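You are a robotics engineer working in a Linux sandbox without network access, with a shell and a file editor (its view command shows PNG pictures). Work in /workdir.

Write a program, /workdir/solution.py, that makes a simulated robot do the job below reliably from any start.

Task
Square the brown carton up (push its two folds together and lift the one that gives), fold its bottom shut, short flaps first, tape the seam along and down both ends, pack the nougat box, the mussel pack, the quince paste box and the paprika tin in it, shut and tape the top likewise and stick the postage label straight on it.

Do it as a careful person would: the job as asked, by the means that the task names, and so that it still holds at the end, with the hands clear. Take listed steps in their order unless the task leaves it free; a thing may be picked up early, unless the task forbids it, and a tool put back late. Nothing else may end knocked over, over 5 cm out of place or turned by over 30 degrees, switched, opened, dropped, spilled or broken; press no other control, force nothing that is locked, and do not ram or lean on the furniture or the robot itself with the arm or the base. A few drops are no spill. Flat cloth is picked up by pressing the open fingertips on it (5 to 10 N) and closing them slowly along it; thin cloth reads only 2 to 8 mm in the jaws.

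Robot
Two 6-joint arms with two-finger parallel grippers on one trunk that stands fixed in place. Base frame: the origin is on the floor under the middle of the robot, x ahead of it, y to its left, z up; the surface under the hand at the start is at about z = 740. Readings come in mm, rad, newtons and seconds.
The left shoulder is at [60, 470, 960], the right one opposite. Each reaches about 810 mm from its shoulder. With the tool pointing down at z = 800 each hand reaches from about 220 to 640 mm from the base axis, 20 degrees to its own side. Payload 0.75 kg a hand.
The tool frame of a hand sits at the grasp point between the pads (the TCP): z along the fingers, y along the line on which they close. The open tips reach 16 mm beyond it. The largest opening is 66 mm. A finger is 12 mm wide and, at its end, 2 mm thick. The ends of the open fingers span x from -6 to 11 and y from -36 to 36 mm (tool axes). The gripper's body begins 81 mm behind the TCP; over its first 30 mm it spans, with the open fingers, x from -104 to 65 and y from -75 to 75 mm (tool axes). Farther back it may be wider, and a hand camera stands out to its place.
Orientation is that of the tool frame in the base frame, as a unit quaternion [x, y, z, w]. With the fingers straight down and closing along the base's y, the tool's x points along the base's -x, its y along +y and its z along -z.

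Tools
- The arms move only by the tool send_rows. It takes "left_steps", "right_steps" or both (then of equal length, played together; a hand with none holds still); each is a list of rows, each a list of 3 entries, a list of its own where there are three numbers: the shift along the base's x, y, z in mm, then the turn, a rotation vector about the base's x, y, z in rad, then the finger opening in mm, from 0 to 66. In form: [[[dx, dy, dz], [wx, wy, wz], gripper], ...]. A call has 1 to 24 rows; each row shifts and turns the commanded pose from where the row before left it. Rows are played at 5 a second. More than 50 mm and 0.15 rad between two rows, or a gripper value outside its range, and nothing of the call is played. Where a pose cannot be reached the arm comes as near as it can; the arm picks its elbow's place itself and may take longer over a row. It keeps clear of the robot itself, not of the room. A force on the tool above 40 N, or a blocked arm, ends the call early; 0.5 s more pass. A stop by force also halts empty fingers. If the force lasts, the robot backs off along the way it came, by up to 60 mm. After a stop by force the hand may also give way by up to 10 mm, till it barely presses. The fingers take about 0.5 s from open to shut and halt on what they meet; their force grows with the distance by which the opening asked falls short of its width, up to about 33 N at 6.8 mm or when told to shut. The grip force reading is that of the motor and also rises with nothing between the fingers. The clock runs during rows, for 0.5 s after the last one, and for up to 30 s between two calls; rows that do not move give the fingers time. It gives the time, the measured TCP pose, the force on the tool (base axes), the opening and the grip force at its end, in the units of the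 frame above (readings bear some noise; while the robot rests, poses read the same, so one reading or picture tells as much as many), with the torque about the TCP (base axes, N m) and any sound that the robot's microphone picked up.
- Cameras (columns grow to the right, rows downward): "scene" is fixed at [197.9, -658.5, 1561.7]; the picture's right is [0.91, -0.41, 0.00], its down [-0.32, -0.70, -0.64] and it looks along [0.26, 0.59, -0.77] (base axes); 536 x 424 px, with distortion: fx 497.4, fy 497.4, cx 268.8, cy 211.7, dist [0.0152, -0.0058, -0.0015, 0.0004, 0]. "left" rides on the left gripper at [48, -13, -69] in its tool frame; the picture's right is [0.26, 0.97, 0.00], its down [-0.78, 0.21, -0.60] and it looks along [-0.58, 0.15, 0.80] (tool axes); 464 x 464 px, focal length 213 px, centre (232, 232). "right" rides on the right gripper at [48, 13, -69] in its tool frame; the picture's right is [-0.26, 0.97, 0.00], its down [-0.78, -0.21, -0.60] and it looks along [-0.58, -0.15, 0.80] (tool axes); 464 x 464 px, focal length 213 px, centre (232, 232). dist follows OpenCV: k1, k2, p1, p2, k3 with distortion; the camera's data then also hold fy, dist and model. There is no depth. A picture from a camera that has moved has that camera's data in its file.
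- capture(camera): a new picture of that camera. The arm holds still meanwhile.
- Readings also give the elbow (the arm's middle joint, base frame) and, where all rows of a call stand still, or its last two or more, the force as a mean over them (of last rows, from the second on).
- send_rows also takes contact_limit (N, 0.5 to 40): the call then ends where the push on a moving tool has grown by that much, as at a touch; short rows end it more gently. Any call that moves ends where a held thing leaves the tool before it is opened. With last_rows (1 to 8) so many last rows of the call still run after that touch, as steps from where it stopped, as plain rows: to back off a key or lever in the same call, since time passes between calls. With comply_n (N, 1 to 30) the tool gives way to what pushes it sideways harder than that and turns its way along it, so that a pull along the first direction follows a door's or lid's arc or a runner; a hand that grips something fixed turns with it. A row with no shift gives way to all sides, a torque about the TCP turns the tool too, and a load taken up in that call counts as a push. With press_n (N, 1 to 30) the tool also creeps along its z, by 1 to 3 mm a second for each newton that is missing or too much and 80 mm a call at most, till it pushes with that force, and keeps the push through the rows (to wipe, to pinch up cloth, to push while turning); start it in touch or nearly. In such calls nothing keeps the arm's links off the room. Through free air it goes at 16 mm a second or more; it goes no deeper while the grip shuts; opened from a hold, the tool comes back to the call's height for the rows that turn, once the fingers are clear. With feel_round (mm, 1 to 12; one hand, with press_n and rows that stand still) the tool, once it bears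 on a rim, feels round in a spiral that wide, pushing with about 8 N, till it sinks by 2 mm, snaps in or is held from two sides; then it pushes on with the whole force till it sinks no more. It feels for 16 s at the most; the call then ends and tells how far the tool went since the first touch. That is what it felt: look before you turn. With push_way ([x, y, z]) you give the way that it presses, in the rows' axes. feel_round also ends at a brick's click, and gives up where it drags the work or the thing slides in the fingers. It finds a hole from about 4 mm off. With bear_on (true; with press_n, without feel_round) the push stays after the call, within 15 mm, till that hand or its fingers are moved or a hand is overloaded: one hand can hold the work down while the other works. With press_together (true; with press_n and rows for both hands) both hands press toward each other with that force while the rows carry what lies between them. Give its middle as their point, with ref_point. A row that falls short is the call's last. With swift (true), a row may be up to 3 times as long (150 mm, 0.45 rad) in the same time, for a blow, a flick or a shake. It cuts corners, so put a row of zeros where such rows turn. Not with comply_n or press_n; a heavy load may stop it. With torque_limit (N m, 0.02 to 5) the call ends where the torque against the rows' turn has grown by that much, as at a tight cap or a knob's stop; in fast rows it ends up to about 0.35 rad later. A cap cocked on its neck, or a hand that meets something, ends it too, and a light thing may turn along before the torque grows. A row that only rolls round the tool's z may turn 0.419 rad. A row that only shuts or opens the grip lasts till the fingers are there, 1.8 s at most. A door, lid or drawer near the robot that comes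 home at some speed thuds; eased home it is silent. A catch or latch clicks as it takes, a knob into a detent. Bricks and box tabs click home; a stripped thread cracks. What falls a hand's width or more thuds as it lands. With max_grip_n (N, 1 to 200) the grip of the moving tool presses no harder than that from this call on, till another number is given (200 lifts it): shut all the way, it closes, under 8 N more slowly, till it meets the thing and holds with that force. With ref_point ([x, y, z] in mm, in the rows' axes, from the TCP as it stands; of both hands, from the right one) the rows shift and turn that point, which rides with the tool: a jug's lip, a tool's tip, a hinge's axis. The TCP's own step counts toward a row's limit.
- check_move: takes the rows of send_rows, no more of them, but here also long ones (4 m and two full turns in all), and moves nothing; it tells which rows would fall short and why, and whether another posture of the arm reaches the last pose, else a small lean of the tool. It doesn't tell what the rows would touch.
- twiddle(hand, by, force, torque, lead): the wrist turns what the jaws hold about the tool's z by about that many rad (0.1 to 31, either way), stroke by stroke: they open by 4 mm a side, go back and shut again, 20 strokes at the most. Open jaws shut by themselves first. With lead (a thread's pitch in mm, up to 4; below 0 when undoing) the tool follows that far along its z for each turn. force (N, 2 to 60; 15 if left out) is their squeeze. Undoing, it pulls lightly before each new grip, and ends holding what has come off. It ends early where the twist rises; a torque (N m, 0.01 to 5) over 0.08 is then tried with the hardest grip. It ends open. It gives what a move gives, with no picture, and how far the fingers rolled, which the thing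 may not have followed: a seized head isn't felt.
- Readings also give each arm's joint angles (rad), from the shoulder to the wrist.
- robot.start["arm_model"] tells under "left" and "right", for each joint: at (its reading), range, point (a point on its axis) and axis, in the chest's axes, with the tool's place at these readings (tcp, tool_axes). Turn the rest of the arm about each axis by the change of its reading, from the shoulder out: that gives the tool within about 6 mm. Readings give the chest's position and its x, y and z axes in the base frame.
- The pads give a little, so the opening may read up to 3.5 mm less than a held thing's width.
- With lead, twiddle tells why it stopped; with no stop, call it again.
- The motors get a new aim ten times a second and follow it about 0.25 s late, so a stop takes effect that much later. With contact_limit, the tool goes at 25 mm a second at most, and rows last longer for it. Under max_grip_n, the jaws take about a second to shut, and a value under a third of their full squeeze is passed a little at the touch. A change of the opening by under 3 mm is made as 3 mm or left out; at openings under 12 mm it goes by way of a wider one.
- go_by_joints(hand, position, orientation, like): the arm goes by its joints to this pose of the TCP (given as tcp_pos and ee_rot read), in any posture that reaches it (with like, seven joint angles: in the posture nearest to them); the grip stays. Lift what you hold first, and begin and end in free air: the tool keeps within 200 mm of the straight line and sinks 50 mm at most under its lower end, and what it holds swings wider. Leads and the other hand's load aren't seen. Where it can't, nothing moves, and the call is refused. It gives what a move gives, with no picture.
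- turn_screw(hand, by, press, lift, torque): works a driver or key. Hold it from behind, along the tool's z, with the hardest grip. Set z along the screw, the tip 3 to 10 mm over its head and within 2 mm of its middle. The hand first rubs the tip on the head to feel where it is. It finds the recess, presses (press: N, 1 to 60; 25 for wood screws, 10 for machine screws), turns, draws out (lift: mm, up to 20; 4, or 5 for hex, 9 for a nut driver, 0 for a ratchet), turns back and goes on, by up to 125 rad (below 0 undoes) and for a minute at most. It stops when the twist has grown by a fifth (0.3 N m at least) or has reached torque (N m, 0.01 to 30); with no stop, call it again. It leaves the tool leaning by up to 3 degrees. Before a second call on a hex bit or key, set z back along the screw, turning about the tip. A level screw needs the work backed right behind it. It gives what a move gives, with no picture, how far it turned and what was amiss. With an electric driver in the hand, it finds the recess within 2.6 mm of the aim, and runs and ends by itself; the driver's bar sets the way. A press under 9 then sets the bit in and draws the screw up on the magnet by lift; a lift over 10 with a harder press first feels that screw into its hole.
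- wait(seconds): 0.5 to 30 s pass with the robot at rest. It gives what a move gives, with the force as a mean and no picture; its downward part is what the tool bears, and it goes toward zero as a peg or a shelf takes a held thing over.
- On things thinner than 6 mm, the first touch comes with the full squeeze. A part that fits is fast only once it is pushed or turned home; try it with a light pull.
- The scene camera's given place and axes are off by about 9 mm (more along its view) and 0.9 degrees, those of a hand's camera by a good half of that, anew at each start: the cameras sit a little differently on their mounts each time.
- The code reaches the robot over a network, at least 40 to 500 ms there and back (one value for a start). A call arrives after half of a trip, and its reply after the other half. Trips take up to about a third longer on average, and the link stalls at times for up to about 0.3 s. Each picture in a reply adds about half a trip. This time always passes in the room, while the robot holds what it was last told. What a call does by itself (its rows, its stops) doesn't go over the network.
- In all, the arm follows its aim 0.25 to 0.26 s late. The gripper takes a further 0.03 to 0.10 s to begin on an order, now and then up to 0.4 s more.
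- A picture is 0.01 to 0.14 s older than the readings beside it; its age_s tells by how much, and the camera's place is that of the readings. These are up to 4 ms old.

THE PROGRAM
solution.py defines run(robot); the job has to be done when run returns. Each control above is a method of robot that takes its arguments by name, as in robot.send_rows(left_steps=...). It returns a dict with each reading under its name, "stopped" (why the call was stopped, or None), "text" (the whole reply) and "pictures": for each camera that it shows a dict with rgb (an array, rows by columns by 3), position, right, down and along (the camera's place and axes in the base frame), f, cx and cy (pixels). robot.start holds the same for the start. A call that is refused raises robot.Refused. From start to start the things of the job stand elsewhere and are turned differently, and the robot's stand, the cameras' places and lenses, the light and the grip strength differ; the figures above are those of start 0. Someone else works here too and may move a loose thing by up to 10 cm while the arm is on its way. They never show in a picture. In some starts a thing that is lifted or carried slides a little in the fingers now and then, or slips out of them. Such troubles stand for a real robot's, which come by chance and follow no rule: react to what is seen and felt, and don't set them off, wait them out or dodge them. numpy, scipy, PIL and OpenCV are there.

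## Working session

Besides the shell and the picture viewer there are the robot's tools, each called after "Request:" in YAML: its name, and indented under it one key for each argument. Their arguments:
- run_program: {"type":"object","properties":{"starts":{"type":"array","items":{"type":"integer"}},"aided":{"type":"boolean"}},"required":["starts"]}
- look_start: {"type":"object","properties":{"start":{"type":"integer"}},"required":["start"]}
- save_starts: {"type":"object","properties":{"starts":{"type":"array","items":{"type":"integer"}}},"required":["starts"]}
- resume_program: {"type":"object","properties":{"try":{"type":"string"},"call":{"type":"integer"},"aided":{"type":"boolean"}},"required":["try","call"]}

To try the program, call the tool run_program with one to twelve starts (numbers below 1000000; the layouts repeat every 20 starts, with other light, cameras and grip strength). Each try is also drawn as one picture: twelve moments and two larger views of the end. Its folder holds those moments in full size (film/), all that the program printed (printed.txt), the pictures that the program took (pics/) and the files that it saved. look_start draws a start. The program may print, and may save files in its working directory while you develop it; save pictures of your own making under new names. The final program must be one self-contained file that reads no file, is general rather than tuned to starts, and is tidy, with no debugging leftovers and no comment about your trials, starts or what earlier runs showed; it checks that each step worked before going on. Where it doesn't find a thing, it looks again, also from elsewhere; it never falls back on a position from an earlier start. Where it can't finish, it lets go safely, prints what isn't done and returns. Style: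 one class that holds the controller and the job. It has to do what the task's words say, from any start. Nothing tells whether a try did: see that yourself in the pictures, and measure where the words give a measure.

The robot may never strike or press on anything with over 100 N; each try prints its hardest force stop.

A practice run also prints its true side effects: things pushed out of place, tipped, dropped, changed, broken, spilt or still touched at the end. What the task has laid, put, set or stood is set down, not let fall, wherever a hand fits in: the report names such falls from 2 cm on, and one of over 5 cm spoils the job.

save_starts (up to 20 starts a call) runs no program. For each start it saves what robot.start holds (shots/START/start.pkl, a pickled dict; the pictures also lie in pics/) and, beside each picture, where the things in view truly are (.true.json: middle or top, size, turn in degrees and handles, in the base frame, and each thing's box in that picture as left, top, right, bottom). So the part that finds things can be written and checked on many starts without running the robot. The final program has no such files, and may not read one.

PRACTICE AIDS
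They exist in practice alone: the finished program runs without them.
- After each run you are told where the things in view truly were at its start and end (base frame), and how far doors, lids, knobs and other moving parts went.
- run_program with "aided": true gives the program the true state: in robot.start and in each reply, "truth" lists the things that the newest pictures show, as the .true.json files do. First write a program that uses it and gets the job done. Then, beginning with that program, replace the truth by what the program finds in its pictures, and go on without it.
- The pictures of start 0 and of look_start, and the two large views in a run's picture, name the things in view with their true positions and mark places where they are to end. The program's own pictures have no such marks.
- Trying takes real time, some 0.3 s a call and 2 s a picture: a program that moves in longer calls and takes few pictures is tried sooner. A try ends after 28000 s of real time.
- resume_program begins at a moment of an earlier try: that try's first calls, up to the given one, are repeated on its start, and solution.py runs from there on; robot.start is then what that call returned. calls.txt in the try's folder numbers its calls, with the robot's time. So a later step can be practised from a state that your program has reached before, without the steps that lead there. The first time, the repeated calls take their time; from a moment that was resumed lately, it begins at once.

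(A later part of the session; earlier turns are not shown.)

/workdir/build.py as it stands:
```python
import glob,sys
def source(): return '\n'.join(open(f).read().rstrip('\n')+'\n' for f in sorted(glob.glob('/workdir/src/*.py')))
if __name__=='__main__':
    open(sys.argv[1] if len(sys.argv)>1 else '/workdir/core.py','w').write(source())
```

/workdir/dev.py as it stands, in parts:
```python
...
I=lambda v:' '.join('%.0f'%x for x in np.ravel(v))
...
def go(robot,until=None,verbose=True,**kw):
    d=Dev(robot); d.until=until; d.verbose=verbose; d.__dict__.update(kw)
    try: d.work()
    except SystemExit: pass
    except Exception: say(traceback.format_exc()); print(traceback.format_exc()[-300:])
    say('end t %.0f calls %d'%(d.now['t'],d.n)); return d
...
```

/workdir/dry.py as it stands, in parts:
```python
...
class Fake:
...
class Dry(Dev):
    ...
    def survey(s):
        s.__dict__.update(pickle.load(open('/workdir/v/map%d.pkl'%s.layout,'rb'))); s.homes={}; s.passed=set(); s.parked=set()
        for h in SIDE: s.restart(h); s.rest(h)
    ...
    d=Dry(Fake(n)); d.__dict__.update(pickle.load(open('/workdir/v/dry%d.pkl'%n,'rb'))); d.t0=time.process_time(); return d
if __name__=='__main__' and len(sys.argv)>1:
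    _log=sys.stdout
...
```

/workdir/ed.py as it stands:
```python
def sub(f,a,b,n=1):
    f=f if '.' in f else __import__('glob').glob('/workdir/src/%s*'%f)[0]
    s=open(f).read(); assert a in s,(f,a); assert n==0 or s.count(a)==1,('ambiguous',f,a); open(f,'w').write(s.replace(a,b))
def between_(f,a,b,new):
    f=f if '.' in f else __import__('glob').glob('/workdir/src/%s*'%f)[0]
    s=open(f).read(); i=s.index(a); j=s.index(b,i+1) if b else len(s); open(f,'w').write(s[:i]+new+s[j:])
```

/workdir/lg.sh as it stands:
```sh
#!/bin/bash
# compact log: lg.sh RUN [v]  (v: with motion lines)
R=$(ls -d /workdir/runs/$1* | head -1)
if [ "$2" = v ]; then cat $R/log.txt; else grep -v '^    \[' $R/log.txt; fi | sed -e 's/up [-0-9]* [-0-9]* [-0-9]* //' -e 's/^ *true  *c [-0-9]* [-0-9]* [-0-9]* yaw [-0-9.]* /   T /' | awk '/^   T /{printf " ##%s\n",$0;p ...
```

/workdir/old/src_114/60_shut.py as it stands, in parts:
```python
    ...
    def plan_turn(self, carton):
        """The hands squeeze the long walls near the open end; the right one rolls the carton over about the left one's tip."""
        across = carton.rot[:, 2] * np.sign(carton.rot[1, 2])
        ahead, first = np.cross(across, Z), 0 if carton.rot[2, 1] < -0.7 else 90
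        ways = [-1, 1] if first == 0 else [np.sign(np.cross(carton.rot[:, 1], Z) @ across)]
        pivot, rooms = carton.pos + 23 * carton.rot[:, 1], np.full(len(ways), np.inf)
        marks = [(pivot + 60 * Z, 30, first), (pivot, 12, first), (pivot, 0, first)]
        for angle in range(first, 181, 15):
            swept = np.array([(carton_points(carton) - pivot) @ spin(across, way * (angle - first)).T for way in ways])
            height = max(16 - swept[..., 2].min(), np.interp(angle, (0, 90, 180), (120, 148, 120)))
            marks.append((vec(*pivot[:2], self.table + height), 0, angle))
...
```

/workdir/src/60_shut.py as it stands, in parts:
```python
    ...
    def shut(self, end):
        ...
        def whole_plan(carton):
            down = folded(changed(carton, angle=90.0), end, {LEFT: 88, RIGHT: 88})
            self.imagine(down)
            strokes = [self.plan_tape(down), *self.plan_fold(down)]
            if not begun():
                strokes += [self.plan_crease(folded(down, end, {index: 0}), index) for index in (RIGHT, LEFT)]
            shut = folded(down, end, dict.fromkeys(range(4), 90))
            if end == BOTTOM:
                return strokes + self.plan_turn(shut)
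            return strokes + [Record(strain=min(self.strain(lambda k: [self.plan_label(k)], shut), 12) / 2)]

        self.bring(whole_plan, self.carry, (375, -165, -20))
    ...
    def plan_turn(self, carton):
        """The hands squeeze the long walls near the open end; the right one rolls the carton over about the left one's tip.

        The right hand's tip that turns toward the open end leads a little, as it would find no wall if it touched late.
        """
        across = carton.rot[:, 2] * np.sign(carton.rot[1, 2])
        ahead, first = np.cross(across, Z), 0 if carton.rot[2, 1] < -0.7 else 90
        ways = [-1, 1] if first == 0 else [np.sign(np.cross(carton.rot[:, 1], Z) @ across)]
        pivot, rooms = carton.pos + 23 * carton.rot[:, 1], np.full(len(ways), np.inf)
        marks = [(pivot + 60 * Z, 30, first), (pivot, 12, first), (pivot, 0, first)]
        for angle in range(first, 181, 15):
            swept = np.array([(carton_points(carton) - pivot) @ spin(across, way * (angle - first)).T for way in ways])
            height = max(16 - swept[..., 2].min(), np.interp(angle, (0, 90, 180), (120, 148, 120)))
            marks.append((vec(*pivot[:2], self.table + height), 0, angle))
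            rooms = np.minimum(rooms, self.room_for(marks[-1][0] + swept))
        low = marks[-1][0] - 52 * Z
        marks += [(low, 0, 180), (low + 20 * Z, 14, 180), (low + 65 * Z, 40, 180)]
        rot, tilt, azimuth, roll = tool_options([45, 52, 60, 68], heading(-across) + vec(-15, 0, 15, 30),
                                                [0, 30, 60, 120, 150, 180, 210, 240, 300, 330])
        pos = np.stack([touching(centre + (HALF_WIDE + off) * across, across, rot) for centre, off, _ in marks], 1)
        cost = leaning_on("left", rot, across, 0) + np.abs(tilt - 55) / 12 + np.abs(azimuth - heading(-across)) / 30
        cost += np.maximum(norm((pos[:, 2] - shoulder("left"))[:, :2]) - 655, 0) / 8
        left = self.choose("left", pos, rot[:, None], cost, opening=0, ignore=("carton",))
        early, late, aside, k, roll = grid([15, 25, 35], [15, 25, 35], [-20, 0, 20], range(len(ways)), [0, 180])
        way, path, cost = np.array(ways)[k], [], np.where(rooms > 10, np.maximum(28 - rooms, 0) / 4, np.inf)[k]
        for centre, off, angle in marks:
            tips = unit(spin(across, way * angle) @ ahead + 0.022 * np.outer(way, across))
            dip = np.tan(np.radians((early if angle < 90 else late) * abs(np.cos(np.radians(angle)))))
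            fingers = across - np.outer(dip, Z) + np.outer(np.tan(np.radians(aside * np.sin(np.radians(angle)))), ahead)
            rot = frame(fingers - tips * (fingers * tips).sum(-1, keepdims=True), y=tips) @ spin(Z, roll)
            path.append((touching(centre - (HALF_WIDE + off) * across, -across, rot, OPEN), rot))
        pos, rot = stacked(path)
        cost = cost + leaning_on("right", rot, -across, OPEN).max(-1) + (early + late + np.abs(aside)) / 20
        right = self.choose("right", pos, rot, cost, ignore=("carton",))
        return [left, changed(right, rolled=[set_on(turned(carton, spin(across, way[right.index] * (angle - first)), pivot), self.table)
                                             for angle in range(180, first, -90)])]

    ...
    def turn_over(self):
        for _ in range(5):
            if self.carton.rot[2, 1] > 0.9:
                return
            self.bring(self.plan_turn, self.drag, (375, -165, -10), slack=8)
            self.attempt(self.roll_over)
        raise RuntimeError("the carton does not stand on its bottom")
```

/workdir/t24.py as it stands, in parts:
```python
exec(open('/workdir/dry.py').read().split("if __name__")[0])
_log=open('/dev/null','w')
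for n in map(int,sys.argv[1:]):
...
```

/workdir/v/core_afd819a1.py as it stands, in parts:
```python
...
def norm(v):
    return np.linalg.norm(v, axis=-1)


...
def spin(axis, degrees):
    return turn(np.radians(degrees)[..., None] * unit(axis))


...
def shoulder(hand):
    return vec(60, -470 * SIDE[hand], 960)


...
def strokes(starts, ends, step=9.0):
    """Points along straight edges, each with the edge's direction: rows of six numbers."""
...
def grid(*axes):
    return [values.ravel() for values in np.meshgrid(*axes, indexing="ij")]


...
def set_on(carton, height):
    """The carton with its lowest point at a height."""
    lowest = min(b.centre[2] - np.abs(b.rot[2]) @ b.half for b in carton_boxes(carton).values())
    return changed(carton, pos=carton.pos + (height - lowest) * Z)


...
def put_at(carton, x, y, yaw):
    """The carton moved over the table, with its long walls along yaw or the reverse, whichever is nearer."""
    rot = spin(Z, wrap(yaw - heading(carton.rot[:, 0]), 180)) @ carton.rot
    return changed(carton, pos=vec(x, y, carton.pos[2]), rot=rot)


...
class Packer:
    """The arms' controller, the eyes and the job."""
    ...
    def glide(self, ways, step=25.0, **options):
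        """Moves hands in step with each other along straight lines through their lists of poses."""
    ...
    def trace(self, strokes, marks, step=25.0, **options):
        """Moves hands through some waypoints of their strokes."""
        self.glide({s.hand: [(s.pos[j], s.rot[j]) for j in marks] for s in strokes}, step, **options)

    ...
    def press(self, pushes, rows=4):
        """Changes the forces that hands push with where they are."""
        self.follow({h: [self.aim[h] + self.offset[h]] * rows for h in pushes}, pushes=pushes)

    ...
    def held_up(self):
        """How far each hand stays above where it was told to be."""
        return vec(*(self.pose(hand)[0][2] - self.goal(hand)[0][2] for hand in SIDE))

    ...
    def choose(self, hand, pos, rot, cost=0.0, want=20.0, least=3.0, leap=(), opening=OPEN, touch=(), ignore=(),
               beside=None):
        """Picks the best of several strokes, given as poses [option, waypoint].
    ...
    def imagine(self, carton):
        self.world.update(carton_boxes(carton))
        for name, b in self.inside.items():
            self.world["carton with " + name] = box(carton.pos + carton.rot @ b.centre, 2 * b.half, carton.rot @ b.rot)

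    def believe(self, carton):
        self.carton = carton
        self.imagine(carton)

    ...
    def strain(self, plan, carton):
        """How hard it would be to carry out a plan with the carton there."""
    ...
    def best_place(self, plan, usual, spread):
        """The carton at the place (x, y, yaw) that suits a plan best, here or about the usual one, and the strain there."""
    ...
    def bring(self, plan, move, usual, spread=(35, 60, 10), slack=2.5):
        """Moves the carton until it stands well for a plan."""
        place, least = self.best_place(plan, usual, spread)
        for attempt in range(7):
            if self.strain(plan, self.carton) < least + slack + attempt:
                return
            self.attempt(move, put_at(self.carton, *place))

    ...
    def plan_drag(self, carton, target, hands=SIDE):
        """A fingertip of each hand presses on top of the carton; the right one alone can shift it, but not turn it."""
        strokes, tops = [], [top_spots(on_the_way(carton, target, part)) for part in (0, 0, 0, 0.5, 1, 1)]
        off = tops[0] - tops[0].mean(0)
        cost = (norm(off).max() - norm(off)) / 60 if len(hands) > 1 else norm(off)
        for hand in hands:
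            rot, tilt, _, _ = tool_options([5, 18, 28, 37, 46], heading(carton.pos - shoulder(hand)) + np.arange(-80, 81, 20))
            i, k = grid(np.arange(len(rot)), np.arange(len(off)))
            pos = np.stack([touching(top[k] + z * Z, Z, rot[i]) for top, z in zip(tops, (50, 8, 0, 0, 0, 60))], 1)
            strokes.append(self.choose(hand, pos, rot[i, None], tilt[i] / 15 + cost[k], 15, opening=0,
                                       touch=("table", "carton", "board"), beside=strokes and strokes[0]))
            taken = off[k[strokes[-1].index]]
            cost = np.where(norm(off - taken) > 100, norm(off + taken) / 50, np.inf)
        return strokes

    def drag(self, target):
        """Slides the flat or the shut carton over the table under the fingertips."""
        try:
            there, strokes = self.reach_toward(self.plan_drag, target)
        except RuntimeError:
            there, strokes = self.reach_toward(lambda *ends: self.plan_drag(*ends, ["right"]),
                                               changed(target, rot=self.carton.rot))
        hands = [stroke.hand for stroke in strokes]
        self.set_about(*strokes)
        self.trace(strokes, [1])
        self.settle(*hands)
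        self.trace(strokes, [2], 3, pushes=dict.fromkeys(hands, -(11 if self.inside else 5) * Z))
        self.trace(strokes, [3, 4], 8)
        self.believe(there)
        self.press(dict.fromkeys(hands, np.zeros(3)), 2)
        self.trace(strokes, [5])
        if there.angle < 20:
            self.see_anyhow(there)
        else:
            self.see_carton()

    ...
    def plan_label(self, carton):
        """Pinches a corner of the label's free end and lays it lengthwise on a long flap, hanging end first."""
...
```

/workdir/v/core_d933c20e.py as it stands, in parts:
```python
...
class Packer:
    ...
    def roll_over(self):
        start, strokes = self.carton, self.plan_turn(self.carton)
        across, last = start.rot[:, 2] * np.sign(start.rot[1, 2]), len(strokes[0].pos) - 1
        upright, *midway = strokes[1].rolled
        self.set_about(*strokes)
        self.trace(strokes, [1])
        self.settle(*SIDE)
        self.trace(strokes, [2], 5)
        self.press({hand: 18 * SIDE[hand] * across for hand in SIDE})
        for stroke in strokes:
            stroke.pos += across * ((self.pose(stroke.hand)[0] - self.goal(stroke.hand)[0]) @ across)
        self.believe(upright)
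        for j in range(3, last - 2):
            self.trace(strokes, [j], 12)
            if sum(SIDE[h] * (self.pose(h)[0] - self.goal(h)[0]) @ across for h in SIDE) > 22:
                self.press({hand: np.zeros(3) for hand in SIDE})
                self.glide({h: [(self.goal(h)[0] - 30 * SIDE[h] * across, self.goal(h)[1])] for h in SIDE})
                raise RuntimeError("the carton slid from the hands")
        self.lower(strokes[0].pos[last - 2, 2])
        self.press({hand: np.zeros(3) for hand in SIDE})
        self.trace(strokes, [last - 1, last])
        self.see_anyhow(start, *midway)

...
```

```bash
cd /workdir; export OMP_NUM_THREADS=1 OPENBLAS_NUM_THREADS=1; cp old/src_114/60_shut.py src/60_shut.py; cat > e1.py <<'E'
exec(open('/workdir/ed.py').read())
sub('60','''        """The hands squeeze the long walls near the open end; the right one rolls the carton over about the left one's tip."""
''','''        """The hands squeeze the long walls near the open end; the right one rolls the carton over about the left one's tip.

        Right fingers that dip steeply slide on the wall, and a left arm that is stretched far cannot lift.
        """
''')
sub('60','''        left = self.choose("left", pos, rot[:, None], cost, opening=0, ignore=("carton",))
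        early, late, aside, k, roll = grid([15, 25, 35], [15, 25, 35], [-20, 0, 20], range(len(ways)), [0, 180])
''','''        cost += np.maximum(norm((pos[:, 2] - HAND / 2 * rot[..., 2] - shoulder("left"))[:, :2]) - 600, 0) / 3
        left = self.choose("left", pos, rot[:, None], cost, opening=0, ignore=("carton",))
        early, late, aside, k, roll = grid([8, 15, 25, 35], [8, 15, 25, 35], [-20, 0, 20], range(len(ways)), [0, 180])
''')
sub('60','''.max(-1) + (early + late + np.abs(aside)) / 20
''','''.max(-1) + (early + late + np.abs(aside)) / 20
        cost += 12 * (early > 15) + 4 * (late > 15)
''')
sub('60','''            if end == BOTTOM:
                return strokes + self.plan_turn(shut)
            return strokes + [Record(strain=min(self.strain(lambda k: [self.plan_label(k)], shut), 12) / 2)]
''','''            next_plan = self.plan_turn if end == BOTTOM else lambda there: [self.plan_label(there)]
            return strokes + [Record(strain=min(self.strain(next_plan, shut), 12) / 2)]
''')
sub('60','''self.bring(self.plan_turn, self.drag, (375, -165, -10), slack=8)''','''self.bring(self.plan_turn, self.drag, (385, -170, -3), slack=5)''')
E
python3 e1.py; cat > t26.py <<'E'
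exec(open('/workdir/dry.py').read().split("if __name__")[0])
_log=open('/dev/null','w')
for n in map(int,sys.argv[1:]):
    d=Dry(Fake(n)); d.layout=n; d.t0=0; d.survey(); d.talk=False
    k=set_on(Record(pos=vec(375,-165,0),rot=spin(Z,-20)@np.column_stack([X,-Z,Y]),angle=90.,flaps=np.array([[90.]*4,[0]*4])),d.table); d.believe(k)
    try:
        t=time.process_time(); pl,l=Packer.best_place(d,d.plan_turn,(385,-170,-3),(35,60,10)); k=put_at(d.carton,*pl); d.imagine(k); L,R=d.plan_turn(k)
        early,late,aside,kk,rr=grid([8,15,25,35],[8,15,25,35],[-20,0,20],range(2),[0,180]); i=R.index
        near=[d.strain(d.plan_turn,put_at(k,*(pl+o))) for o in np.vstack([np.diag([8,8,3]),-np.diag([8,8,3])])]
        print(n,I(pl),'%.1f = %.1f + %.1f'%(l,L.strain,R.strain),'stretch %.0f'%norm((L.pos[2]-100*L.rot[2][:,2]-shoulder('left'))[:2]),'R',early[i],late[i],aside[i],kk[i],rr[i],'near',I(near),'%.0f s'%(time.process_time()-t),flush=True)
    except RuntimeError as e: print(n,e)
E
(python3 t26.py $(seq 0 9) > v/a.txt &  python3 t26.py $(seq 10 19) > v/b.txt; wait); cat v/a.txt v/b.txt
```

```text
0 392 -205 4 1.8 = 0.2 + 1.5 stretch 597 R 15 15 0 0 0 near 4 2 3 3 3 5 13 s
1 403 -196 3 1.7 = 0.2 + 1.5 stretch 596 R 15 15 0 0 0 near 2 2 2 2 2 2 8 s
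2 381 -139 4 1.7 = 0.2 + 1.5 stretch 536 R 15 15 0 0 0 near 2 2 2 2 2 2 7 s
3 404 -142 5 1.7 = 0.2 + 1.5 stretch 552 R 15 15 0 0 0 near 2 2 2 3 2 2 8 s
4 396 -124 6 1.8 = 0.2 + 1.5 stretch 530 R 15 15 0 0 0 near 2 2 2 2 3 2 8 s
5 364 -238 3 6.9 = 4.1 + 2.8 stretch 589 R 15 15 0 0 0 near 10 8 8 7 10 9 14 s
6 399 -151 2 1.7 = 0.2 + 1.5 stretch 561 R 15 15 0 0 0 near 2 2 2 2 2 2 8 s
7 402 -188 4 1.7 = 0.2 + 1.5 stretch 589 R 15 15 0 0 0 near 2 2 2 2 2 2 8 s
8 390 -151 4 1.7 = 0.2 + 1.5 stretch 551 R 15 15 0 0 0 near 2 2 2 2 2 2 7 s
9 405 -161 5 1.8 = 0.2 + 1.5 stretch 568 R 15 15 0 0 0 near 3 2 3 2 4 2 7 s
10 344 -235 1 3.1 = 0.6 + 2.5 stretch 596 R 15 15 0 0 0 near 3 6 5 3 4 4 8 s
11 407 -181 6 5.8 = 4.3 + 1.5 stretch 589 R 15 15 0 0 0 near 9 6 8 7 8 7 15 s
12 412 -179 4 1.7 = 0.2 + 1.5 stretch 588 R 15 15 0 0 0 near 2 2 2 2 2 2 7 s
13 407 -185 3 1.7 = 0.2 + 1.5 stretch 591 R 15 15 0 0 0 near 2 2 3 2 2 2 8 s
14 364 -145 3 2.4 = 0.2 + 2.2 stretch 533 R 15 15 0 0 0 near 4 2 5 3 4 3 8 s
15 409 -143 -1 1.7 = 0.2 + 1.5 stretch 565 R 15 15 0 0 0 near 2 2 2 2 2 2 8 s
16 369 -215 5 9.3 = 6.9 + 2.3 stretch 601 R 15 15 0 0 0 near 10 12 9 9 11 11 16 s
17 402 -181 5 1.7 = 0.2 + 1.5 stretch 581 R 15 15 0 0 0 near 2 2 3 2 3 2 8 s
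18 366 -205 8 2.7 = 0.7 + 2.0 stretch 571 R 15 15 0 0 0 near 3 3 3 3 3 3 13 s
19 397 -200 4 1.7 = 0.2 + 1.5 stretch 595 R 15 15 0 0 0 near 2 3 2 2 3 2 8 s
```

```bash
cd /workdir; export OMP_NUM_THREADS=1 OPENBLAS_NUM_THREADS=1; cat > e1.py <<'E'
exec(open('/workdir/ed.py').read())
sub('40','for part in (0, 0, 0, 0.5, 1, 1)]','for part in (0, 0, 0, 1 / 3, 2 / 3, 1, 1)]')
sub('40','zip(tops, (50, 8, 0, 0, 0, 60))','zip(tops, (50, 8, 0, 0, 0, 0, 60))')
sub('40','''        """Slides the flat or the shut carton over the table under the fingertips."""
''','''        """Slides the flat or the shut carton over the table under the fingertips.

        The left fingers lean far and hold poorly, so step by step the carton is turned about them and then shifted.
        """
''')
sub('40','''        self.trace(strokes, [3, 4], 8)
        self.believe(there)
        self.press(dict.fromkeys(hands, np.zeros(3)), 2)
        self.trace(strokes, [5])
''','''        self.glide({s.hand: [(s.pos[j] + strokes[0].pos[i] - strokes[0].pos[j], s.rot[j]) for j in (3, 4, 5) for i in (j - 1, j)]
                    for s in strokes}, 8)
        self.believe(there)
        self.press(dict.fromkeys(hands, np.zeros(3)), 2)
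        self.trace(strokes, [6])
''')
E
python3 e1.py; cat > solution.py <<'E'
exec(open('/workdir/dev.py').read())
def run(robot): go(robot,probing=False,until=lambda s,n:getattr(s,'fails',0)>=5 or n.startswith('spread') or 'turning it over' in s.done)
E
```

```text
(no output)
```

Request:
resume_program:
  try: "114_start165"
  call: 302
  aided: true

```text
start 165: the program ran to its end; ended at 758 s after 111 calls; force stops 0; side effects: none; picture: runs/120_start165/film.png
truly, at the start (base frame, mm): brown carton middle [358.0, -229.0, 742.0], turned -94.0 degrees; nougat box middle [448.0, 209.0, 759.0], turned 174.0 degrees; brown carton inside top [316.0, -226.0, 816.0], turned -94.0 degrees; mussel pack middle [452.0, 122.0, 762.0], turned 169.0 degrees; quince paste box middle [315.0, 40.0, 766.0], turned 168.0 degrees; paprika tin middle [331.0, 159.0, 781.0], turned 178.0 degrees; postage label middle [437.0, 8.0, 823.0], turned 172.0 degrees; label feeder middle [433.0, -17.0, 785.0], turned 172.0 degrees; parcel board middle [397.0, 89.0, 744.0], turned 172.0 degrees; brown carton back top flap middle [433.0, -379.0, 751.0], turned to 0.0 degrees (shut 90.0, open 0.0); brown carton back wall middle [348.0, -374.0, 751.0], turned to 178.0 degrees (shut 90.0, open 0.0); brown carton front top flap middle [443.0, -235.0, 742.0], turned to 0.0 degrees (shut 90.0, open 0.0); brown carton left top flap middle [441.0, -202.0, 748.0], turned to 0.0 degrees (shut 90.0, open 0.0); brown carton left wall middle [360.0, -196.0, 748.0], turned to 2.0 degrees (shut 90.0, open 0.0); brown carton back bottom flap middle [263.0, -368.0, 751.0], turned to 0.0 degrees (shut 90.0, open 0.0); brown carton left bottom flap middle [279.0, -191.0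, 748.0], turned to 0.0 degrees (shut 90.0, open 0.0)
truly, at the end (base frame, mm): brown carton middle [361.0, -308.0, 790.0], turned 179.0 degrees; nougat box middle [448.0, 209.0, 759.0], turned 174.0 degrees; brown carton inside top [363.0, -233.0, 748.0], turned 179.0 degrees; mussel pack middle [452.0, 122.0, 762.0], turned 169.0 degrees; quince paste box middle [315.0, 40.0, 766.0], turned 168.0 degrees; paprika tin middle [331.0, 159.0, 781.0], turned 178.0 degrees; postage label middle [437.0, 8.0, 823.0], turned 172.0 degrees; brown carton front top flap middle [361.0, -308.0, 875.0], turned to -0.6 degrees (shut 90.0, open 0.0); brown carton back top flap middle [357.0, -159.0, 875.0], turned to 0.5 degrees (shut 90.0, open 0.0); brown carton right top flap middle [252.0, -232.0, 871.0], turned to -0.0 degrees (shut 90.0, open 0.0); brown carton back wall middle [357.0, -159.0, 790.0], turned to 92.7 degrees (shut 90.0, open 0.0); brown carton right wall middle [252.0, -231.0, 790.0], turned to 87.3 degrees (shut 90.0, open 0.0); brown carton left top flap middle [467.0, -235.0, 871.0], turned to -0.8 degrees (shut 90.0, open 0.0); label feeder middle [433.0, -17.0, 785.0], turned 172.0 degrees; brown carton right bottom flap middle [289.0, -231.0, 746.0], turned to 89.9 degrees (shut 90.0, open 0.0); brown carton front bottom flap middle [362.0, -271.0, 742.0], turned to 90.2 degrees (shut 90.0, open 0.0)
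truly, parts that move: brown carton back top flap turns from 90 (shut) to 0 (open) degrees: 0 at the start, 0 to 1.8 on the way, 0.5 at the end; brown carton back wall turns from 90 (shut) to 0 (open) degrees: 178 at the start, 92.6 to 178 on the way, 92.7 at the end; brown carton front top flap turns from 90 (shut) to 0 (open) degrees: 0 at the start, -0.8 to 1.4 on the way, -0.6 at the end; brown carton left top flap turns from 90 (shut) to 0 (open) degrees: 0 at the start, -0.8 to 0 on the way, -0.8 at the end; brown carton left wall turns from 90 (shut) to 0 (open) degrees: 2 at the start, 2 to 87.4 on the way, 87.3 at the end; brown carton back bottom flap turns from 90 (shut) to 0 (open) degrees: 0 at the start, 0 to 90.1 on the way, 90 at the end; brown carton left bottom flap turns from 90 (shut) to 0 (open) degrees: 0 at the start, 0 to 90.7 on the way, 89.9 at the end; brown carton front bottom flap turns from 90 (shut) to 0 (open) degrees: 90.3 at the start, 90.2 to 90.3 on the way, 90.2 at the end
roll_over: stopped in row 1 (left hand): the arm was blocked (hand on something outside); the commanded pose is now the measured one
```

Request:
resume_program:
  try: "114_start167"
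  call: 278
  aided: true

```text
start 167: the program ran to its end; ended at 747 s after 80 calls; force stops 0; side effects: none; picture: runs/121_start167/film.png
truly, at the start (base frame, mm): brown carton middle [395.0, -170.0, 742.0], turned -86.0 degrees; nougat box middle [430.0, 270.0, 759.0], turned -168.0 degrees; brown carton inside top [353.0, -173.0, 816.0], turned -86.0 degrees; mussel pack middle [460.0, 189.0, 762.0], turned -173.0 degrees; quince paste box middle [355.0, 68.0, 766.0], turned -174.0 degrees; paprika tin middle [334.0, 186.0, 781.0], turned -164.0 degrees; postage label middle [481.0, 76.0, 823.0], turned -170.0 degrees; brown carton left bottom flap middle [312.0, -143.0, 748.0], turned to 0.0 degrees (shut 90.0, open 0.0); brown carton left wall middle [393.0, -138.0, 748.0], turned to 2.0 degrees (shut 90.0, open 0.0); brown carton front bottom flap middle [310.0, -176.0, 742.0], turned to 0.0 degrees (shut 90.0, open 0.0); label feeder middle [485.0, 51.0, 785.0], turned -170.0 degrees; brown carton left top flap middle [474.0, -132.0, 748.0], turned to 0.0 degrees (shut 90.0, open 0.0); parcel board middle [418.0, 141.0, 744.0], turned -170.0 degrees; brown carton front top flap middle [480.0, -164.0, 742.0], turned to 0.0 degrees (shut 90.0, open 0.0); brown carton back bottom flap middle [320.0, -321.0, 751.0], turned to 0.0 degrees (shut 90.0, open 0.0); brown carton back wall middle [405.0, -315.0, 751.0], turned to 178.0 degrees (shut 90.0, open 0.0)
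truly, at the end (base frame, mm): brown carton middle [409.0, -245.0, 790.0], turned -176.0 degrees; nougat box middle [430.0, 270.0, 759.0], turned -168.0 degrees; brown carton inside top [404.0, -171.0, 748.0], turned -176.0 degrees; mussel pack middle [460.0, 189.0, 762.0], turned -173.0 degrees; quince paste box middle [355.0, 68.0, 766.0], turned -174.0 degrees; paprika tin middle [334.0, 186.0, 781.0], turned -164.0 degrees; postage label middle [481.0, 76.0, 823.0], turned -170.0 degrees; brown carton back top flap middle [393.0, -97.0, 875.0], turned to -0.5 degrees (shut 90.0, open 0.0); brown carton front top flap middle [409.0, -244.0, 875.0], turned to 1.1 degrees (shut 90.0, open 0.0); brown carton right top flap middle [295.0, -178.0, 871.0], turned to 0.9 degrees (shut 90.0, open 0.0); brown carton left top flap middle [508.0, -164.0, 871.0], turned to -1.2 degrees (shut 90.0, open 0.0); brown carton back wall middle [393.0, -97.0, 790.0], turned to 92.7 degrees (shut 90.0, open 0.0); brown carton right wall middle [294.0, -178.0, 790.0], turned to 87.3 degrees (shut 90.0, open 0.0); label feeder middle [485.0, 51.0, 785.0], turned -170.0 degrees; brown carton left wall middle [507.0, -164.0, 790.0], turned to 87.3 degrees (shut 90.0, open 0.0); brown carton back bottom flap middle [395.0, -134.0, 742.0], turned to 89.9 degrees (shut 90.0, open 0.0)
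truly, parts that move: brown carton left bottom flap turns from 90 (shut) to 0 (open) degrees: 0 at the start, 0 to 90 on the way, 89.9 at the end; brown carton left wall turns from 90 (shut) to 0 (open) degrees: 2 at the start, 2 to 87.4 on the way, 87.3 at the end; brown carton front bottom flap turns from 90 (shut) to 0 (open) degrees: 0 at the start, 0 to 90.3 on the way, 90.2 at the end; brown carton left top flap turns from 90 (shut) to 0 (open) degrees: 0 at the start, -1.2 to 0 on the way, -1.2 at the end; brown carton front top flap turns from 90 (shut) to 0 (open) degrees: 0 at the start, 0 to 1.9 on the way, 1.1 at the end; brown carton back bottom flap turns from 90 (shut) to 0 (open) degrees: 0 at the start, 0 to 90 on the way, 89.9 at the end; brown carton back wall turns from 90 (shut) to 0 (open) degrees: 178 at the start, 92.7 to 178 on the way, 92.7 at the end; brown carton right bottom flap turns from 90 (shut) to 0 (open) degrees: 90.1 at the start, 89.9 to 90.1 on the way, 89.9 at the end
```

```bash
cd /workdir; for r in 120 121; do W=150 ./lg.sh $r v | grep -v "sink" | sed 's/fl [-0-9 ]*| [-0-9 ]*//g'; done
```

```text
loaded /workdir/runs/114_start165/ck_584.60.pkl
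== turning it over t 585
  place 363 -242 3 strain 7.0 now 370 -231 -13 strain 15.7 (13 s)
CK drag 363 -242 call 303 t 599
   [308] fit 0.29 c 371 -232 860 yaw -12.2 th 90 (lrs, 1 s) ##   T th 87 err -1 -0 0 -0.0
    [309] drag:1716 l 294 -143 932 e -1 2 -2 F 1 -1 4 gap 0.0 | r 443 -306 933 e -0 -2 -3 F 1 0 5 gap 0.0 
    [312] drag:1718 l 295 -144 921 e -0 1 -6 F 3 -6 8 gap 0.0 | r 444 -306 925 e 1 -2 -2 F 1 2 16 gap 0.0 
    [313] drag:1719 l 272 -176 917 e 1 2 -9 F -6 19 1 gap 0.0 | r 453 -294 926 e 0 -0 -1 F 12 6 4 gap 0.0 
    [314] drag:1722 l 271 -177 918 e -0 1 -8 F -4 11 1 gap 0.0 | r 453 -294 926 e -0 -1 -1 F 6 4 -2 gap 0.0 
    [315] drag:1723 l 271 -179 982 e -1 -1 -4 F 0 -0 -7 gap 0.0 | r 453 -295 983 e -0 -1 -4 F 3 1 -7 gap 0.0 
   [320] fit 0.37 c 369 -232 860 yaw -3.2 th 90 (lrs, 0 s) ##   T th 87 err -2 0 0 -0.6
CK roll_over  call 321 t 623
   [331] fit 0.32 c 371 -230 860 yaw -2.5 th 90 (lrs, 1 s) ##   T th 87 err 1 2 0 0.1
    [332] roll_over:2258 l 370 -126 844 e -1 1 -1 F -5 11 6 gap 0.0 | r 363 -336 842 e 1 1 0 F -6 -0 6 
    [334] roll_over:2260 l 370 -139 844 e -1 -0 -1 F -7 14 6 gap 0.0 | r 364 -325 840 e 1 -0 -2 F 6 -3 -6 
    [335] roll_over:2261 l 370 -141 845 e 0 -2 -1 F -7 28 8 gap 0.0 | r 364 -325 840 e 0 -0 -1 F 4 -17 -5 
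    [336] roll_over:2266 l 369 -141 854 e -1 -1 -13 F 7 8 -11 gap 0.0 | r 362 -325 862 e -1 0 -1 F 5 -16 -8 
    [337] roll_over:2266 l 362 -142 851 e -8 -1 -34 F 8 0 -17 gap 0.0 | r 360 -323 880 e -3 3 -0 F 6 -10 -7 
    [338] roll_over:2266 l 357 -142 849 e -13 -1 -51 F 12 -10 -25 gap 0.0 | r 357 -320 893 e -4 5 -1 F 6 -7 -8 
  [339] STOPPED stopped in row 1 (left hand): the arm was blocked (hand on something outside); the commanded pose is now the measured one
  FAILED roll_over  : stopped in row 1 (left hand): the arm was blocked (hand on something outside); the commanded pose is now the measured one @ foll
    [340] withdraw:1592 r 350 -382 923 e 1 0 -3 F 0 2 -9 
    [341] withdraw:1592 l 347 -83 879 e -1 -1 -6 F 7 -12 -7 gap 0.0 
    [345] travel:1215 l 294 -87 1065 e -2 0 -1 F -8 14 -5 
   [349] fit 0.44 c 370 -245 860 yaw -6.3 th 90 (lrs, 2 s) ##   T th 87 err -2 0 0 -0.3
  place 346 -234 3 strain 4.0 now 370 -245 -6 strain 20.2 (10 s)
CK drag 346 -234 call 350 t 673
   [356] fit 0.30 c 373 -244 860 yaw -7.5 th 90 (lrs, 1 s) ##   T th 87 err 1 2 0 -1.5
    [357] drag:1716 l 285 -167 933 e -2 1 -1 F 2 -3 5 gap 0.0 | r 450 -313 934 e -1 -2 -1 F 1 0 5 gap 0.0 
    [359] drag:1718 l 289 -166 920 e 2 1 -6 F -1 2 8 gap 0.0 | r 449 -310 925 e -2 1 -2 F 4 2 18 gap 0.0 
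    [360] drag:1719 l 255 -168 917 e 1 3 -9 F 9 -18 -2 gap 0.0 | r 436 -286 926 e -0 -1 -1 F 12 4 3 gap 0.0 
    [361] drag:1722 l 253 -169 919 e -1 2 -7 F 5 -10 -3 gap 0.0 | r 436 -286 926 e -1 -1 -1 F 8 2 -2 gap 0.0 
    [362] drag:1723 l 253 -170 982 e -1 1 -5 F 0 0 -7 gap 0.0 | r 435 -285 986 e -2 0 -2 F 2 0 -6 gap 0.0 
   [367] fit 0.36 c 355 -233 860 yaw -1.3 th 90 (lrs, 0 s) ##   T th 87 err -1 -1 0 -0.7
CK roll_over  call 368 t 695
   [375] fit 0.28 c 356 -230 860 yaw -1.7 th 90 (lrs, 0 s) ##   T th 87 err -0 2 0 -1.1
    [376] roll_over:2258 l 353 -129 848 e -0 -1 1 F -6 10 5 gap 0.0 | r 352 -337 842 e 0 1 0 F -6 1 6 
    [377] roll_over:2260 l 354 -140 846 e 0 -0 -1 F -8 14 5 gap 0.0 | r 352 -326 842 e -1 0 0 F 6 -4 -6 
    [378] roll_over:2261 l 354 -141 847 e 0 -1 -0 F -10 28 6 gap 0.0 | r 351 -325 842 e -1 1 0 F 6 -17 -8 
    [379] roll_over:2266 l 353 -141 859 e -0 -0 -10 F 2 11 -10 gap 0.0 | r 350 -324 863 e -2 1 -0 F 6 -17 -9 
    [380] roll_over:2266 l 353 -141 877 e -0 -0 -9 F 3 11 -9 gap 0.0 | r 350 -324 881 e -2 1 0 F 7 -15 -8 
    [381] roll_over:2266 l 354 -141 896 e 0 0 -6 F 1 12 -8 gap 0.0 | r 348 -323 894 e -3 2 -0 F 5 -14 -8 
    [382] roll_over:2266 l 354 -141 902 e 1 -0 -5 F 1 14 -8 gap 0.0 | r 349 -324 899 e -2 1 -0 F -7 -13 5 
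    [383] roll_over:2266 l 355 -141 903 e 2 -0 -2 F 2 11 2 gap 0.0 | r 350 -323 894 e -2 1 -1 F -7 -14 5 
    [384] roll_over:2266 l 355 -142 896 e 1 -1 3 F 4 10 5 gap 0.0 | r 351 -324 882 e -1 -0 -1 F -6 -14 6 
    [385] roll_over:2266 l 355 -142 897 e 2 -1 0 F 2 10 -6 gap 0.0 | r 353 -324 885 e 1 -0 -2 F -4 -15 -8 
    [386] roll_over:2266 l 356 -143 895 e 2 -2 3 F 4 10 5 gap 0.0 | r 353 -325 881 e 0 -1 -1 F -6 -16 5 
    [387] roll_over:2266 l 356 -143 894 e 2 -2 3 F 4 12 6 gap 0.0 | r 352 -325 879 e -1 -0 -3 F -3 -16 -9 
    [388] roll_over:2266 l 355 -142 892 e 1 -1 3 F 4 10 6 gap 0.0 | r 354 -324 878 e -0 0 -3 F -1 -15 -9 
    [389] roll_over:2266 l 355 -143 884 e 1 -2 5 F 2 11 6 gap 0.0 | r 352 -324 869 e -2 0 -3 F 7 -18 -11 
    [390] roll_over:2266 l 355 -143 878 e 1 -2 4 F 3 11 6 gap 0.0 | r 351 -325 864 e -3 0 -3 F 8 -18 -11 
    [391] roll_over:2266 l 354 -142 873 e 0 -1 4 F 0 13 5 gap 0.0 | r 351 -324 861 e -1 1 -2 F 8 -15 -10 
    [404] roll_over:2272 l 355 -142 819 e 1 -1 2 F -1 5 4 gap 0.0 | r 355 -326 810 e 3 -1 -1 F -4 -2 7 
    [405] roll_over:2273 l 355 -99 880 e 0 2 -2 F 7 -12 -8 gap 0.0 | r 352 -364 872 e 1 1 -4 F 6 -0 -9 
    [408] travel:1215 l 243 -96 1054 e -1 0 -1 F -0 9 -2 
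   [412] fit 0.35 c 354 -234 789 yaw 178.7 th 90 (lrs, 2 s) ##   T th 87 err -1 -0 0 -0.0
== packing it t 752
  place 335 -170 -8 strain 4.0 now 354 -234 -1 strain inf (3 s)
CK carry 335 -170 call 413 t 758
end t 758 calls 413
loaded /workdir/runs/114_start167/ck_602.80.pkl
== turning it over t 603
  place 398 -170 5 strain 1.7 now 362 -157 -20 strain 11.0 (8 s)
CK drag 398 -170 call 279 t 612
   [286] fit 0.29 c 362 -158 860 yaw -21.2 th 90 (lrs, 0 s) ##   T th 87 err -3 -0 0 -0.9
    [287] drag:1716 l 296 -64 933 e -2 0 -2 F 2 -3 4 gap 0.0 | r 424 -243 933 e 0 -3 -2 F 2 3 6 gap 0.0 
    [291] drag:1718 l 296 -63 927 e -1 1 0 F 2 -1 13 gap 0.0 | r 423 -240 926 e -1 1 -1 F 5 3 16 gap 0.0 
    [292] drag:1719 l 303 -110 928 e -2 1 1 F -9 16 6 gap 0.0 | r 489 -217 926 e -1 1 -2 F 12 9 6 gap 0.0 
    [293] drag:1722 l 304 -112 928 e -1 -1 1 F -3 6 4 gap 0.0 | r 489 -218 926 e -1 0 -1 F 4 4 -2 gap 0.0 
    [294] drag:1723 l 304 -110 986 e -0 1 -1 F 0 1 -7 gap 0.0 | r 489 -219 986 e -1 -1 -1 F -2 -0 -8 gap 0.0 
   [299] fit 0.31 c 399 -171 860 yaw 3.4 th 90 (lrs, 0 s) ##   T th 87 err -2 -1 0 -0.4
   [304] fit 0.35 c 399 -171 860 yaw 3.5 th 90 (lrslrs, 1 s) ##   T th 87 err -2 -1 0 -0.3
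CK roll_over  call 305 t 654
   [315] fit 0.31 c 404 -171 860 yaw 4.0 th 90 (lrs, 0 s) ##   T th 87 err 2 -0 0 0.2
    [316] roll_over:2258 l 392 -67 848 e -1 -0 1 F -7 10 3 gap 0.0 | r 407 -277 841 e 1 -1 -1 F -9 -2 4 
    [317] roll_over:2260 l 393 -78 849 e -0 1 2 F -8 11 4 gap 0.0 | r 406 -265 839 e 1 -1 -2 F 6 -1 -2 
    [318] roll_over:2261 l 394 -80 848 e 0 -1 1 F -10 26 3 gap 0.0 | r 404 -264 839 e -1 0 -2 F 1 -14 -1 
    [319] roll_over:2266 l 393 -80 865 e -1 0 -4 F -1 15 -8 gap 0.0 | r 403 -264 862 e -2 0 -1 F 10 -13 -8 
    [320] roll_over:2266 l 394 -80 881 e -0 0 -5 F -1 14 -9 gap 0.0 | r 403 -263 880 e -1 1 0 F 10 -12 -6 
    [321] roll_over:2266 l 393 -80 898 e -1 -1 -3 F -1 16 -8 gap 0.0 | r 402 -264 894 e -2 -0 -1 F 10 -13 -7 
    [322] roll_over:2266 l 394 -81 904 e 0 -1 -3 F -1 15 -8 gap 0.0 | r 401 -264 897 e -2 -0 -2 F -9 -14 4 
    [323] roll_over:2266 l 395 -80 905 e 1 -1 0 F -4 15 2 gap 0.0 | r 403 -264 892 e -1 -0 -3 F -8 -12 6 
    [324] roll_over:2266 l 395 -81 894 e 2 -1 2 F 2 13 4 gap 0.0 | r 403 -264 881 e -2 -1 -2 F -8 -15 5 
    [325] roll_over:2266 l 395 -81 900 e 1 -1 4 F -2 16 -6 gap 0.0 | r 404 -264 884 e -1 -1 -3 F -2 -14 -6 
    [326] roll_over:2266 l 397 -81 896 e 3 -1 4 F 4 12 5 gap 0.0 | r 404 -263 879 e -1 -0 -4 F -8 -16 5 
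    [327] roll_over:2266 l 396 -81 894 e 3 -1 2 F -2 16 4 gap 0.0 | r 405 -263 877 e -1 -0 -5 F -2 -17 -8 
    [328] roll_over:2266 l 395 -81 893 e 1 -2 4 F 4 11 4 gap 0.0 | r 407 -264 878 e 1 -0 -3 F -2 -16 -7 
    [329] roll_over:2266 l 393 -82 882 e -1 -2 3 F 0 11 4 gap 0.0 | r 407 -264 871 e 0 -1 -1 F 11 -13 -9 
    [330] roll_over:2266 l 392 -83 875 e -1 -3 2 F 3 11 4 gap 0.0 | r 408 -265 865 e 2 -1 -2 F 12 -14 -8 
    [331] roll_over:2266 l 392 -82 870 e -1 -2 1 F 1 13 5 gap 0.0 | r 406 -265 862 e 1 -1 -1 F 11 -16 -8 
    [345] roll_over:2272 l 396 -81 813 e 2 -1 -0 F -6 8 5 gap 0.0 | r 407 -264 804 e 2 -0 -2 F -2 -1 3 
    [346] roll_over:2273 l 393 -41 880 e 1 -1 -1 F 8 -10 -6 gap 0.0 | r 406 -306 875 e -1 -2 -1 F 10 0 -7 
    [348] travel:1215 l 289 -43 1058 e 1 -0 -3 F -3 13 -4 
   [352] fit 0.33 c 396 -169 789 yaw -175.4 th 90 (lrs, 2 s) ##   T th 87 err -1 2 0 1.3
   [357] fit 0.35 c 396 -173 789 yaw -176.6 th 90 (lrslrs, 5 s) ##   T th 87 err -1 -2 0 0.1
== packing it t 736
  place 352 -146 -13 strain 3.8 now 396 -173 3 strain 6.2 (4 s)
CK spread  call 358 t 747
end t 747 calls 358
```

```bash
cd /workdir; export OMP_NUM_THREADS=1 OPENBLAS_NUM_THREADS=1; cat > e1.py <<'E'
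exec(open('/workdir/ed.py').read())
sub('60','(pivot, 12, first), (pivot, 0, first)]','(pivot, 12, first), (pivot, 0, first), (pivot + 12 * Z, 0, first)]')
sub('60','''            self.trace(strokes, [j], 12)
            if sum(''','''            strokes[1].pos[j, 2] += np.clip(self.held_up()[0], -20, 0)  # a right hand that is higher bears the left one down
            self.trace(strokes, [j], 12)
            if sum(''')
E
python3 e1.py; for r in 114_start170 114_start179 104_start151 104_start158 114_start176; do echo "## $r"; W=170 ./lg.sh $r v | grep -B9 -A7 "did not get round\|left the tool.*pack\|FAILED pack_next" | grep -v "^--" | sed 's/fl [-0-9 ]*| [-0-9 ]*//g' | cut -c1-150; done
```

```text
## 114_start170
    [562] move_good:2406 l 295 -63 858 e 0 -1 2 F -0 0 -6 gap 60.1 
   [563] spot quince paste box moved 2.0 e 0.65 c 0.55 297 -67 746 120 err 1 0 0 -0.1 tilt 0
CK pack_next  call 564 t 1007
   move quince paste box 297 -67 746 120 -> 439 -297 745 73
   tight right plan_move carton with mussel pack -1 @8 (-4 31 15); carton flap 12 2 @8 (51 13 -84)
   [567] spot quince paste box moved 0.4 e 0.64 c 0.45 297 -66 746 120 err 1 1 0 -0.1 tilt 0
   tight right plan_move carton with mussel pack -1 @8 (-4 31 15); carton flap 12 2 @8 (51 13 -84)
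    [568] approach:1506 r 297 -66 809 e 0 0 -1 F 1 2 5 
    [569] grasp:1536 r 299 -64 795 e 2 2 10 F -1 -2 23 
  FAILED pack_next  : the fingers did not get round the quince paste box @ grasp:1538 < move_good:2398 < pack_next:2442
    [570] withdraw:1588 r 296 -66 852 e -1 0 -3 F 1 -0 -7 
    [571] withdraw:1578 l 278 520 1049 e -2 0 -1 F 5 1 3 
   [577] fit 0.46 c 432 -324 788 yaw 163.2 th 90 (lrs, 1 s) ##   T th 87 err 0 -1 1 0.8
CK pack_next  call 578 t 1037
   move quince paste box 297 -66 746 120 -> 440 -298 745 73
   tight right plan_move carton with mussel pack -1 @8 (-4 31 15); carton flap 12 2 @8 (51 13 -84)
   [581] spot quince paste box moved 54.8 e 0.68 c 0.39 340 -38 746 116 err 1 1 0 -0.6 tilt 0
## 114_start179
   [539] spot mussel pack moved 2.0 e 0.72 c 0.39 459 -216 745 90 err -0 -1 0 0.3 tilt 0
   [542] fit 0.35 c 392 -216 788 yaw -179.0 th 90 (rs, 1 s) ##   T th 87 err 1 -0 0 1.3
CK pack_next  call 543 t 1076
   move quince paste box 377 17 746 86 -> 392 -188 745 91
   tight right plan_move carton with mussel pack 4 @8 (6 -33 6); carton with nougat box 5 @8 (4 31 15)
   [545] spot quince paste box moved 1.1 e 0.64 c 0.47 377 16 746 86 err -1 1 0 -0.7 tilt 0
   tight right plan_move carton with mussel pack 4 @8 (6 -33 6); carton with nougat box 5 @8 (4 31 15)
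    [546] approach:1506 r 375 12 811 e -2 -2 1 F 1 2 4 
    [550] grasp:1536 r 373 12 774 e -4 -2 -11 F 1 -0 4 
  FAILED pack_next  : the fingers did not get round the quince paste box @ grasp:1538 < move_good:2398 < pack_next:2442
    [551] withdraw:1588 r 377 10 847 e 1 -1 -9 F -0 1 -7 
   [558] fit 0.39 c 394 -216 788 yaw -179.6 th 90 (lrs, 1 s) ##   T th 87 err 2 0 1 0.7
CK pack_next  call 559 t 1106
   move quince paste box 377 16 746 86 -> 393 -188 745 90
   tight right plan_move carton with mussel pack 4 @8 (6 -33 6); carton with nougat box 5 @8 (4 31 15)
   [562] spot quince paste box moved 0.6 e 0.63 c 0.46 378 16 746 86 err -0 1 0 -0.7 tilt 0
   tight right plan_move carton with mussel pack 4 @8 (6 -33 6); carton with nougat box 5 @8 (4 31 15)
## 104_start151
    [548] move_good:2334 l 547 121 809 e -1 -0 4 F -0 0 8 gap 37.6 
    [549] let_go:1525 l 546 122 800 e -3 1 -5 F -13 6 3 gap 47.6 
    [550] move_good:2337 l 546 124 876 e -3 2 -2 F -2 2 -8 gap 47.6 
   [551] spot paprika tin moved 2.0 e 0.55 c 0.40 548 116 746 89 err -1 -2 0 -0.5 tilt 0
CK pack_next  call 552 t 1043
   move nougat box 656 75 746 92 -> 368 -65 738 165
   [554] spot nougat box moved 8.7 e 0.54 c 0.36 656 83 746 93 err 0 -0 0 0.6 tilt 0
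    [555] approach:1489 l 644 116 789 e -5 -2 -4 F -22 10 4 
    [557] grasp:1509 l 654 118 776 e 4 0 8 F -14 7 9 
  FAILED pack_next  : the fingers did not get round the nougat box @ grasp:1511 < move_good:2329 < relay:2354 < pack_next:2369
    [558] withdraw:1561 l 644 129 838 e 0 2 1 F 19 -10 -4 
    [559] withdraw:1561 l 638 140 908 e 1 3 1 F -2 1 -6 
   [564] fit 0.47 c 411 -295 789 yaw 177.1 th 90 (lrs, 1 s) ##   T th 87 err 1 0 0 0.4
CK pack_next  call 565 t 1067
   move nougat box 656 83 746 93 -> 353 -80 738 120
   [567] spot nougat box moved 2.4 e 0.57 c 0.43 658 83 746 93 err 1 1 0 0.2 tilt 0
    [568] approach:1489 l 649 119 792 e -2 0 -1 F -13 6 4 
## 104_start158
    [493] move_good:2334 l 287 -123 768 e 2 -3 4 F -6 20 7 gap 50.5 
    [494] let_go:1525 l 287 -123 766 e 3 -3 2 F -4 14 4 gap 62.3 
    [495] move_good:2337 l 286 -122 835 e 2 -2 -2 F -1 3 -7 gap 62.3 
   [496] spot nougat box moved 13.7 e 0.60 c 0.37 298 -134 741 134 err 1 -2 -0 -0.2 tilt 0
CK pack_next  call 497 t 966
   move nougat box 298 -134 741 134 -> 300 -349 748 81
   [500] spot nougat box moved 2.7 e 0.63 c 0.27 296 -133 741 135 err -1 -1 -0 0.2 tilt 0
    [501] approach:1489 r 305 -139 795 e 3 -1 4 F 2 2 4 
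    [503] grasp:1509 r 302 -138 777 e -0 0 11 F -5 -7 27 
  FAILED pack_next  : the fingers did not get round the nougat box @ grasp:1511 < move_good:2329 < pack_next:2373
    [504] withdraw:1561 r 301 -138 838 e -1 1 2 F -0 -0 -6 
    [505] withdraw:1551 l 277 518 1042 e -3 -2 -8 F 3 0 0 
    [506] withdraw:1561 r 301 -137 909 e -1 2 3 F 1 1 -5 
   [512] fit 0.40 c 361 -360 791 yaw 170.7 th 90 (lrs, 1 s) ##   T th 87 err -1 -1 1 1.2
CK pack_next  call 513 t 1001
   move nougat box 296 -133 741 135 -> 299 -349 748 81
   [516] spot nougat box moved 65.4 e 0.57 c 0.20 327 -190 741 315 err -1 -0 -0 -0.3 tilt 0
   no option right plan_move carton flap 12 -12 @1 (51 13 -84); carton flap 11 -8 @8 (-24 64 -91)
  FAILED pack_next  : the right hand cannot get there @ choose:1095 < plan_move:2244 < plan_pack:2254 < plan:2366
    [517] withdraw:1561 r 303 -138 925 e 1 1 4 F 1 1 -7 
   [523] fit 0.39 c 361 -360 791 yaw 170.9 th 90 (lrs, 1 s) ##   T th 87 err -1 -1 1 1.4
CK pack_next  call 524 t 1028
   move nougat box 327 -190 741 315 -> 409 -125 741 165
   [528] spot nougat box moved 1.1 e 0.63 c 0.19 328 -190 741 315 err -0 0 -0 -0.3 tilt 0
    [529] approach:1489 r 305 -163 798 e 2 1 7 F 0 2 4 
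    [533] grasp:1509 r 302 -165 766 e -0 -1 -1 F -4 -7 5 
## 114_start176
    [428] move_good:2406 r 364 -140 834 e -1 1 3 F 8 4 -5 gap 61.9 
   [429] spot nougat box moved 4.1 e 0.65 c 0.46 327 -142 739 2 err -1 -0 0 0.0 tilt 0
CK pack_next  call 430 t 971
   move nougat box 327 -142 739 2 -> 347 -379 747 91
   [435] spot nougat box moved 0.7 e 0.63 c 0.61 327 -142 739 2 err -0 -1 0 0.0 tilt 0
    [436] approach:1506 r 333 -141 788 e -2 1 -1 F 0 3 4 
    [440] grasp:1536 r 334 -141 765 e -1 1 1 F 1 1 3 
    [441] grasp:1540 r 334 -141 763 e -1 1 -1 F 3 1 8 gap 50.5 
  [442] STOPPED stopped in row 3 (right hand): the held thing left the tool; the commanded pose is now the measured one
  FAILED pack_next  : stopped in row 3 (right hand): the held thing left the tool; the commanded pose is now the measured one @ follow:970 < glide:989
    [443] withdraw:1588 r 334 -141 847 e -1 -1 -4 F -1 -2 -7 gap 0.0 
    [445] put_back:1564 r 335 -144 777 e -1 -2 -2 F 2 2 4 gap 0.0 
    [447] put_back:1566 r 339 -138 776 e 3 4 15 F -5 -7 36 gap 0.0 
    [448] let_go:1552 r 338 -129 778 e 3 13 16 F -5 0 28 
    [449] put_back:1569 r 335 -143 845 e -0 -1 -4 F -1 -1 -7 
   [456] fit 0.44 c 410 -378 790 yaw -178.9 th 90 (lrs, 1 s) ##   T th 87 err -1 -1 1 0.4
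CK pack_next  call 457 t 1024
```

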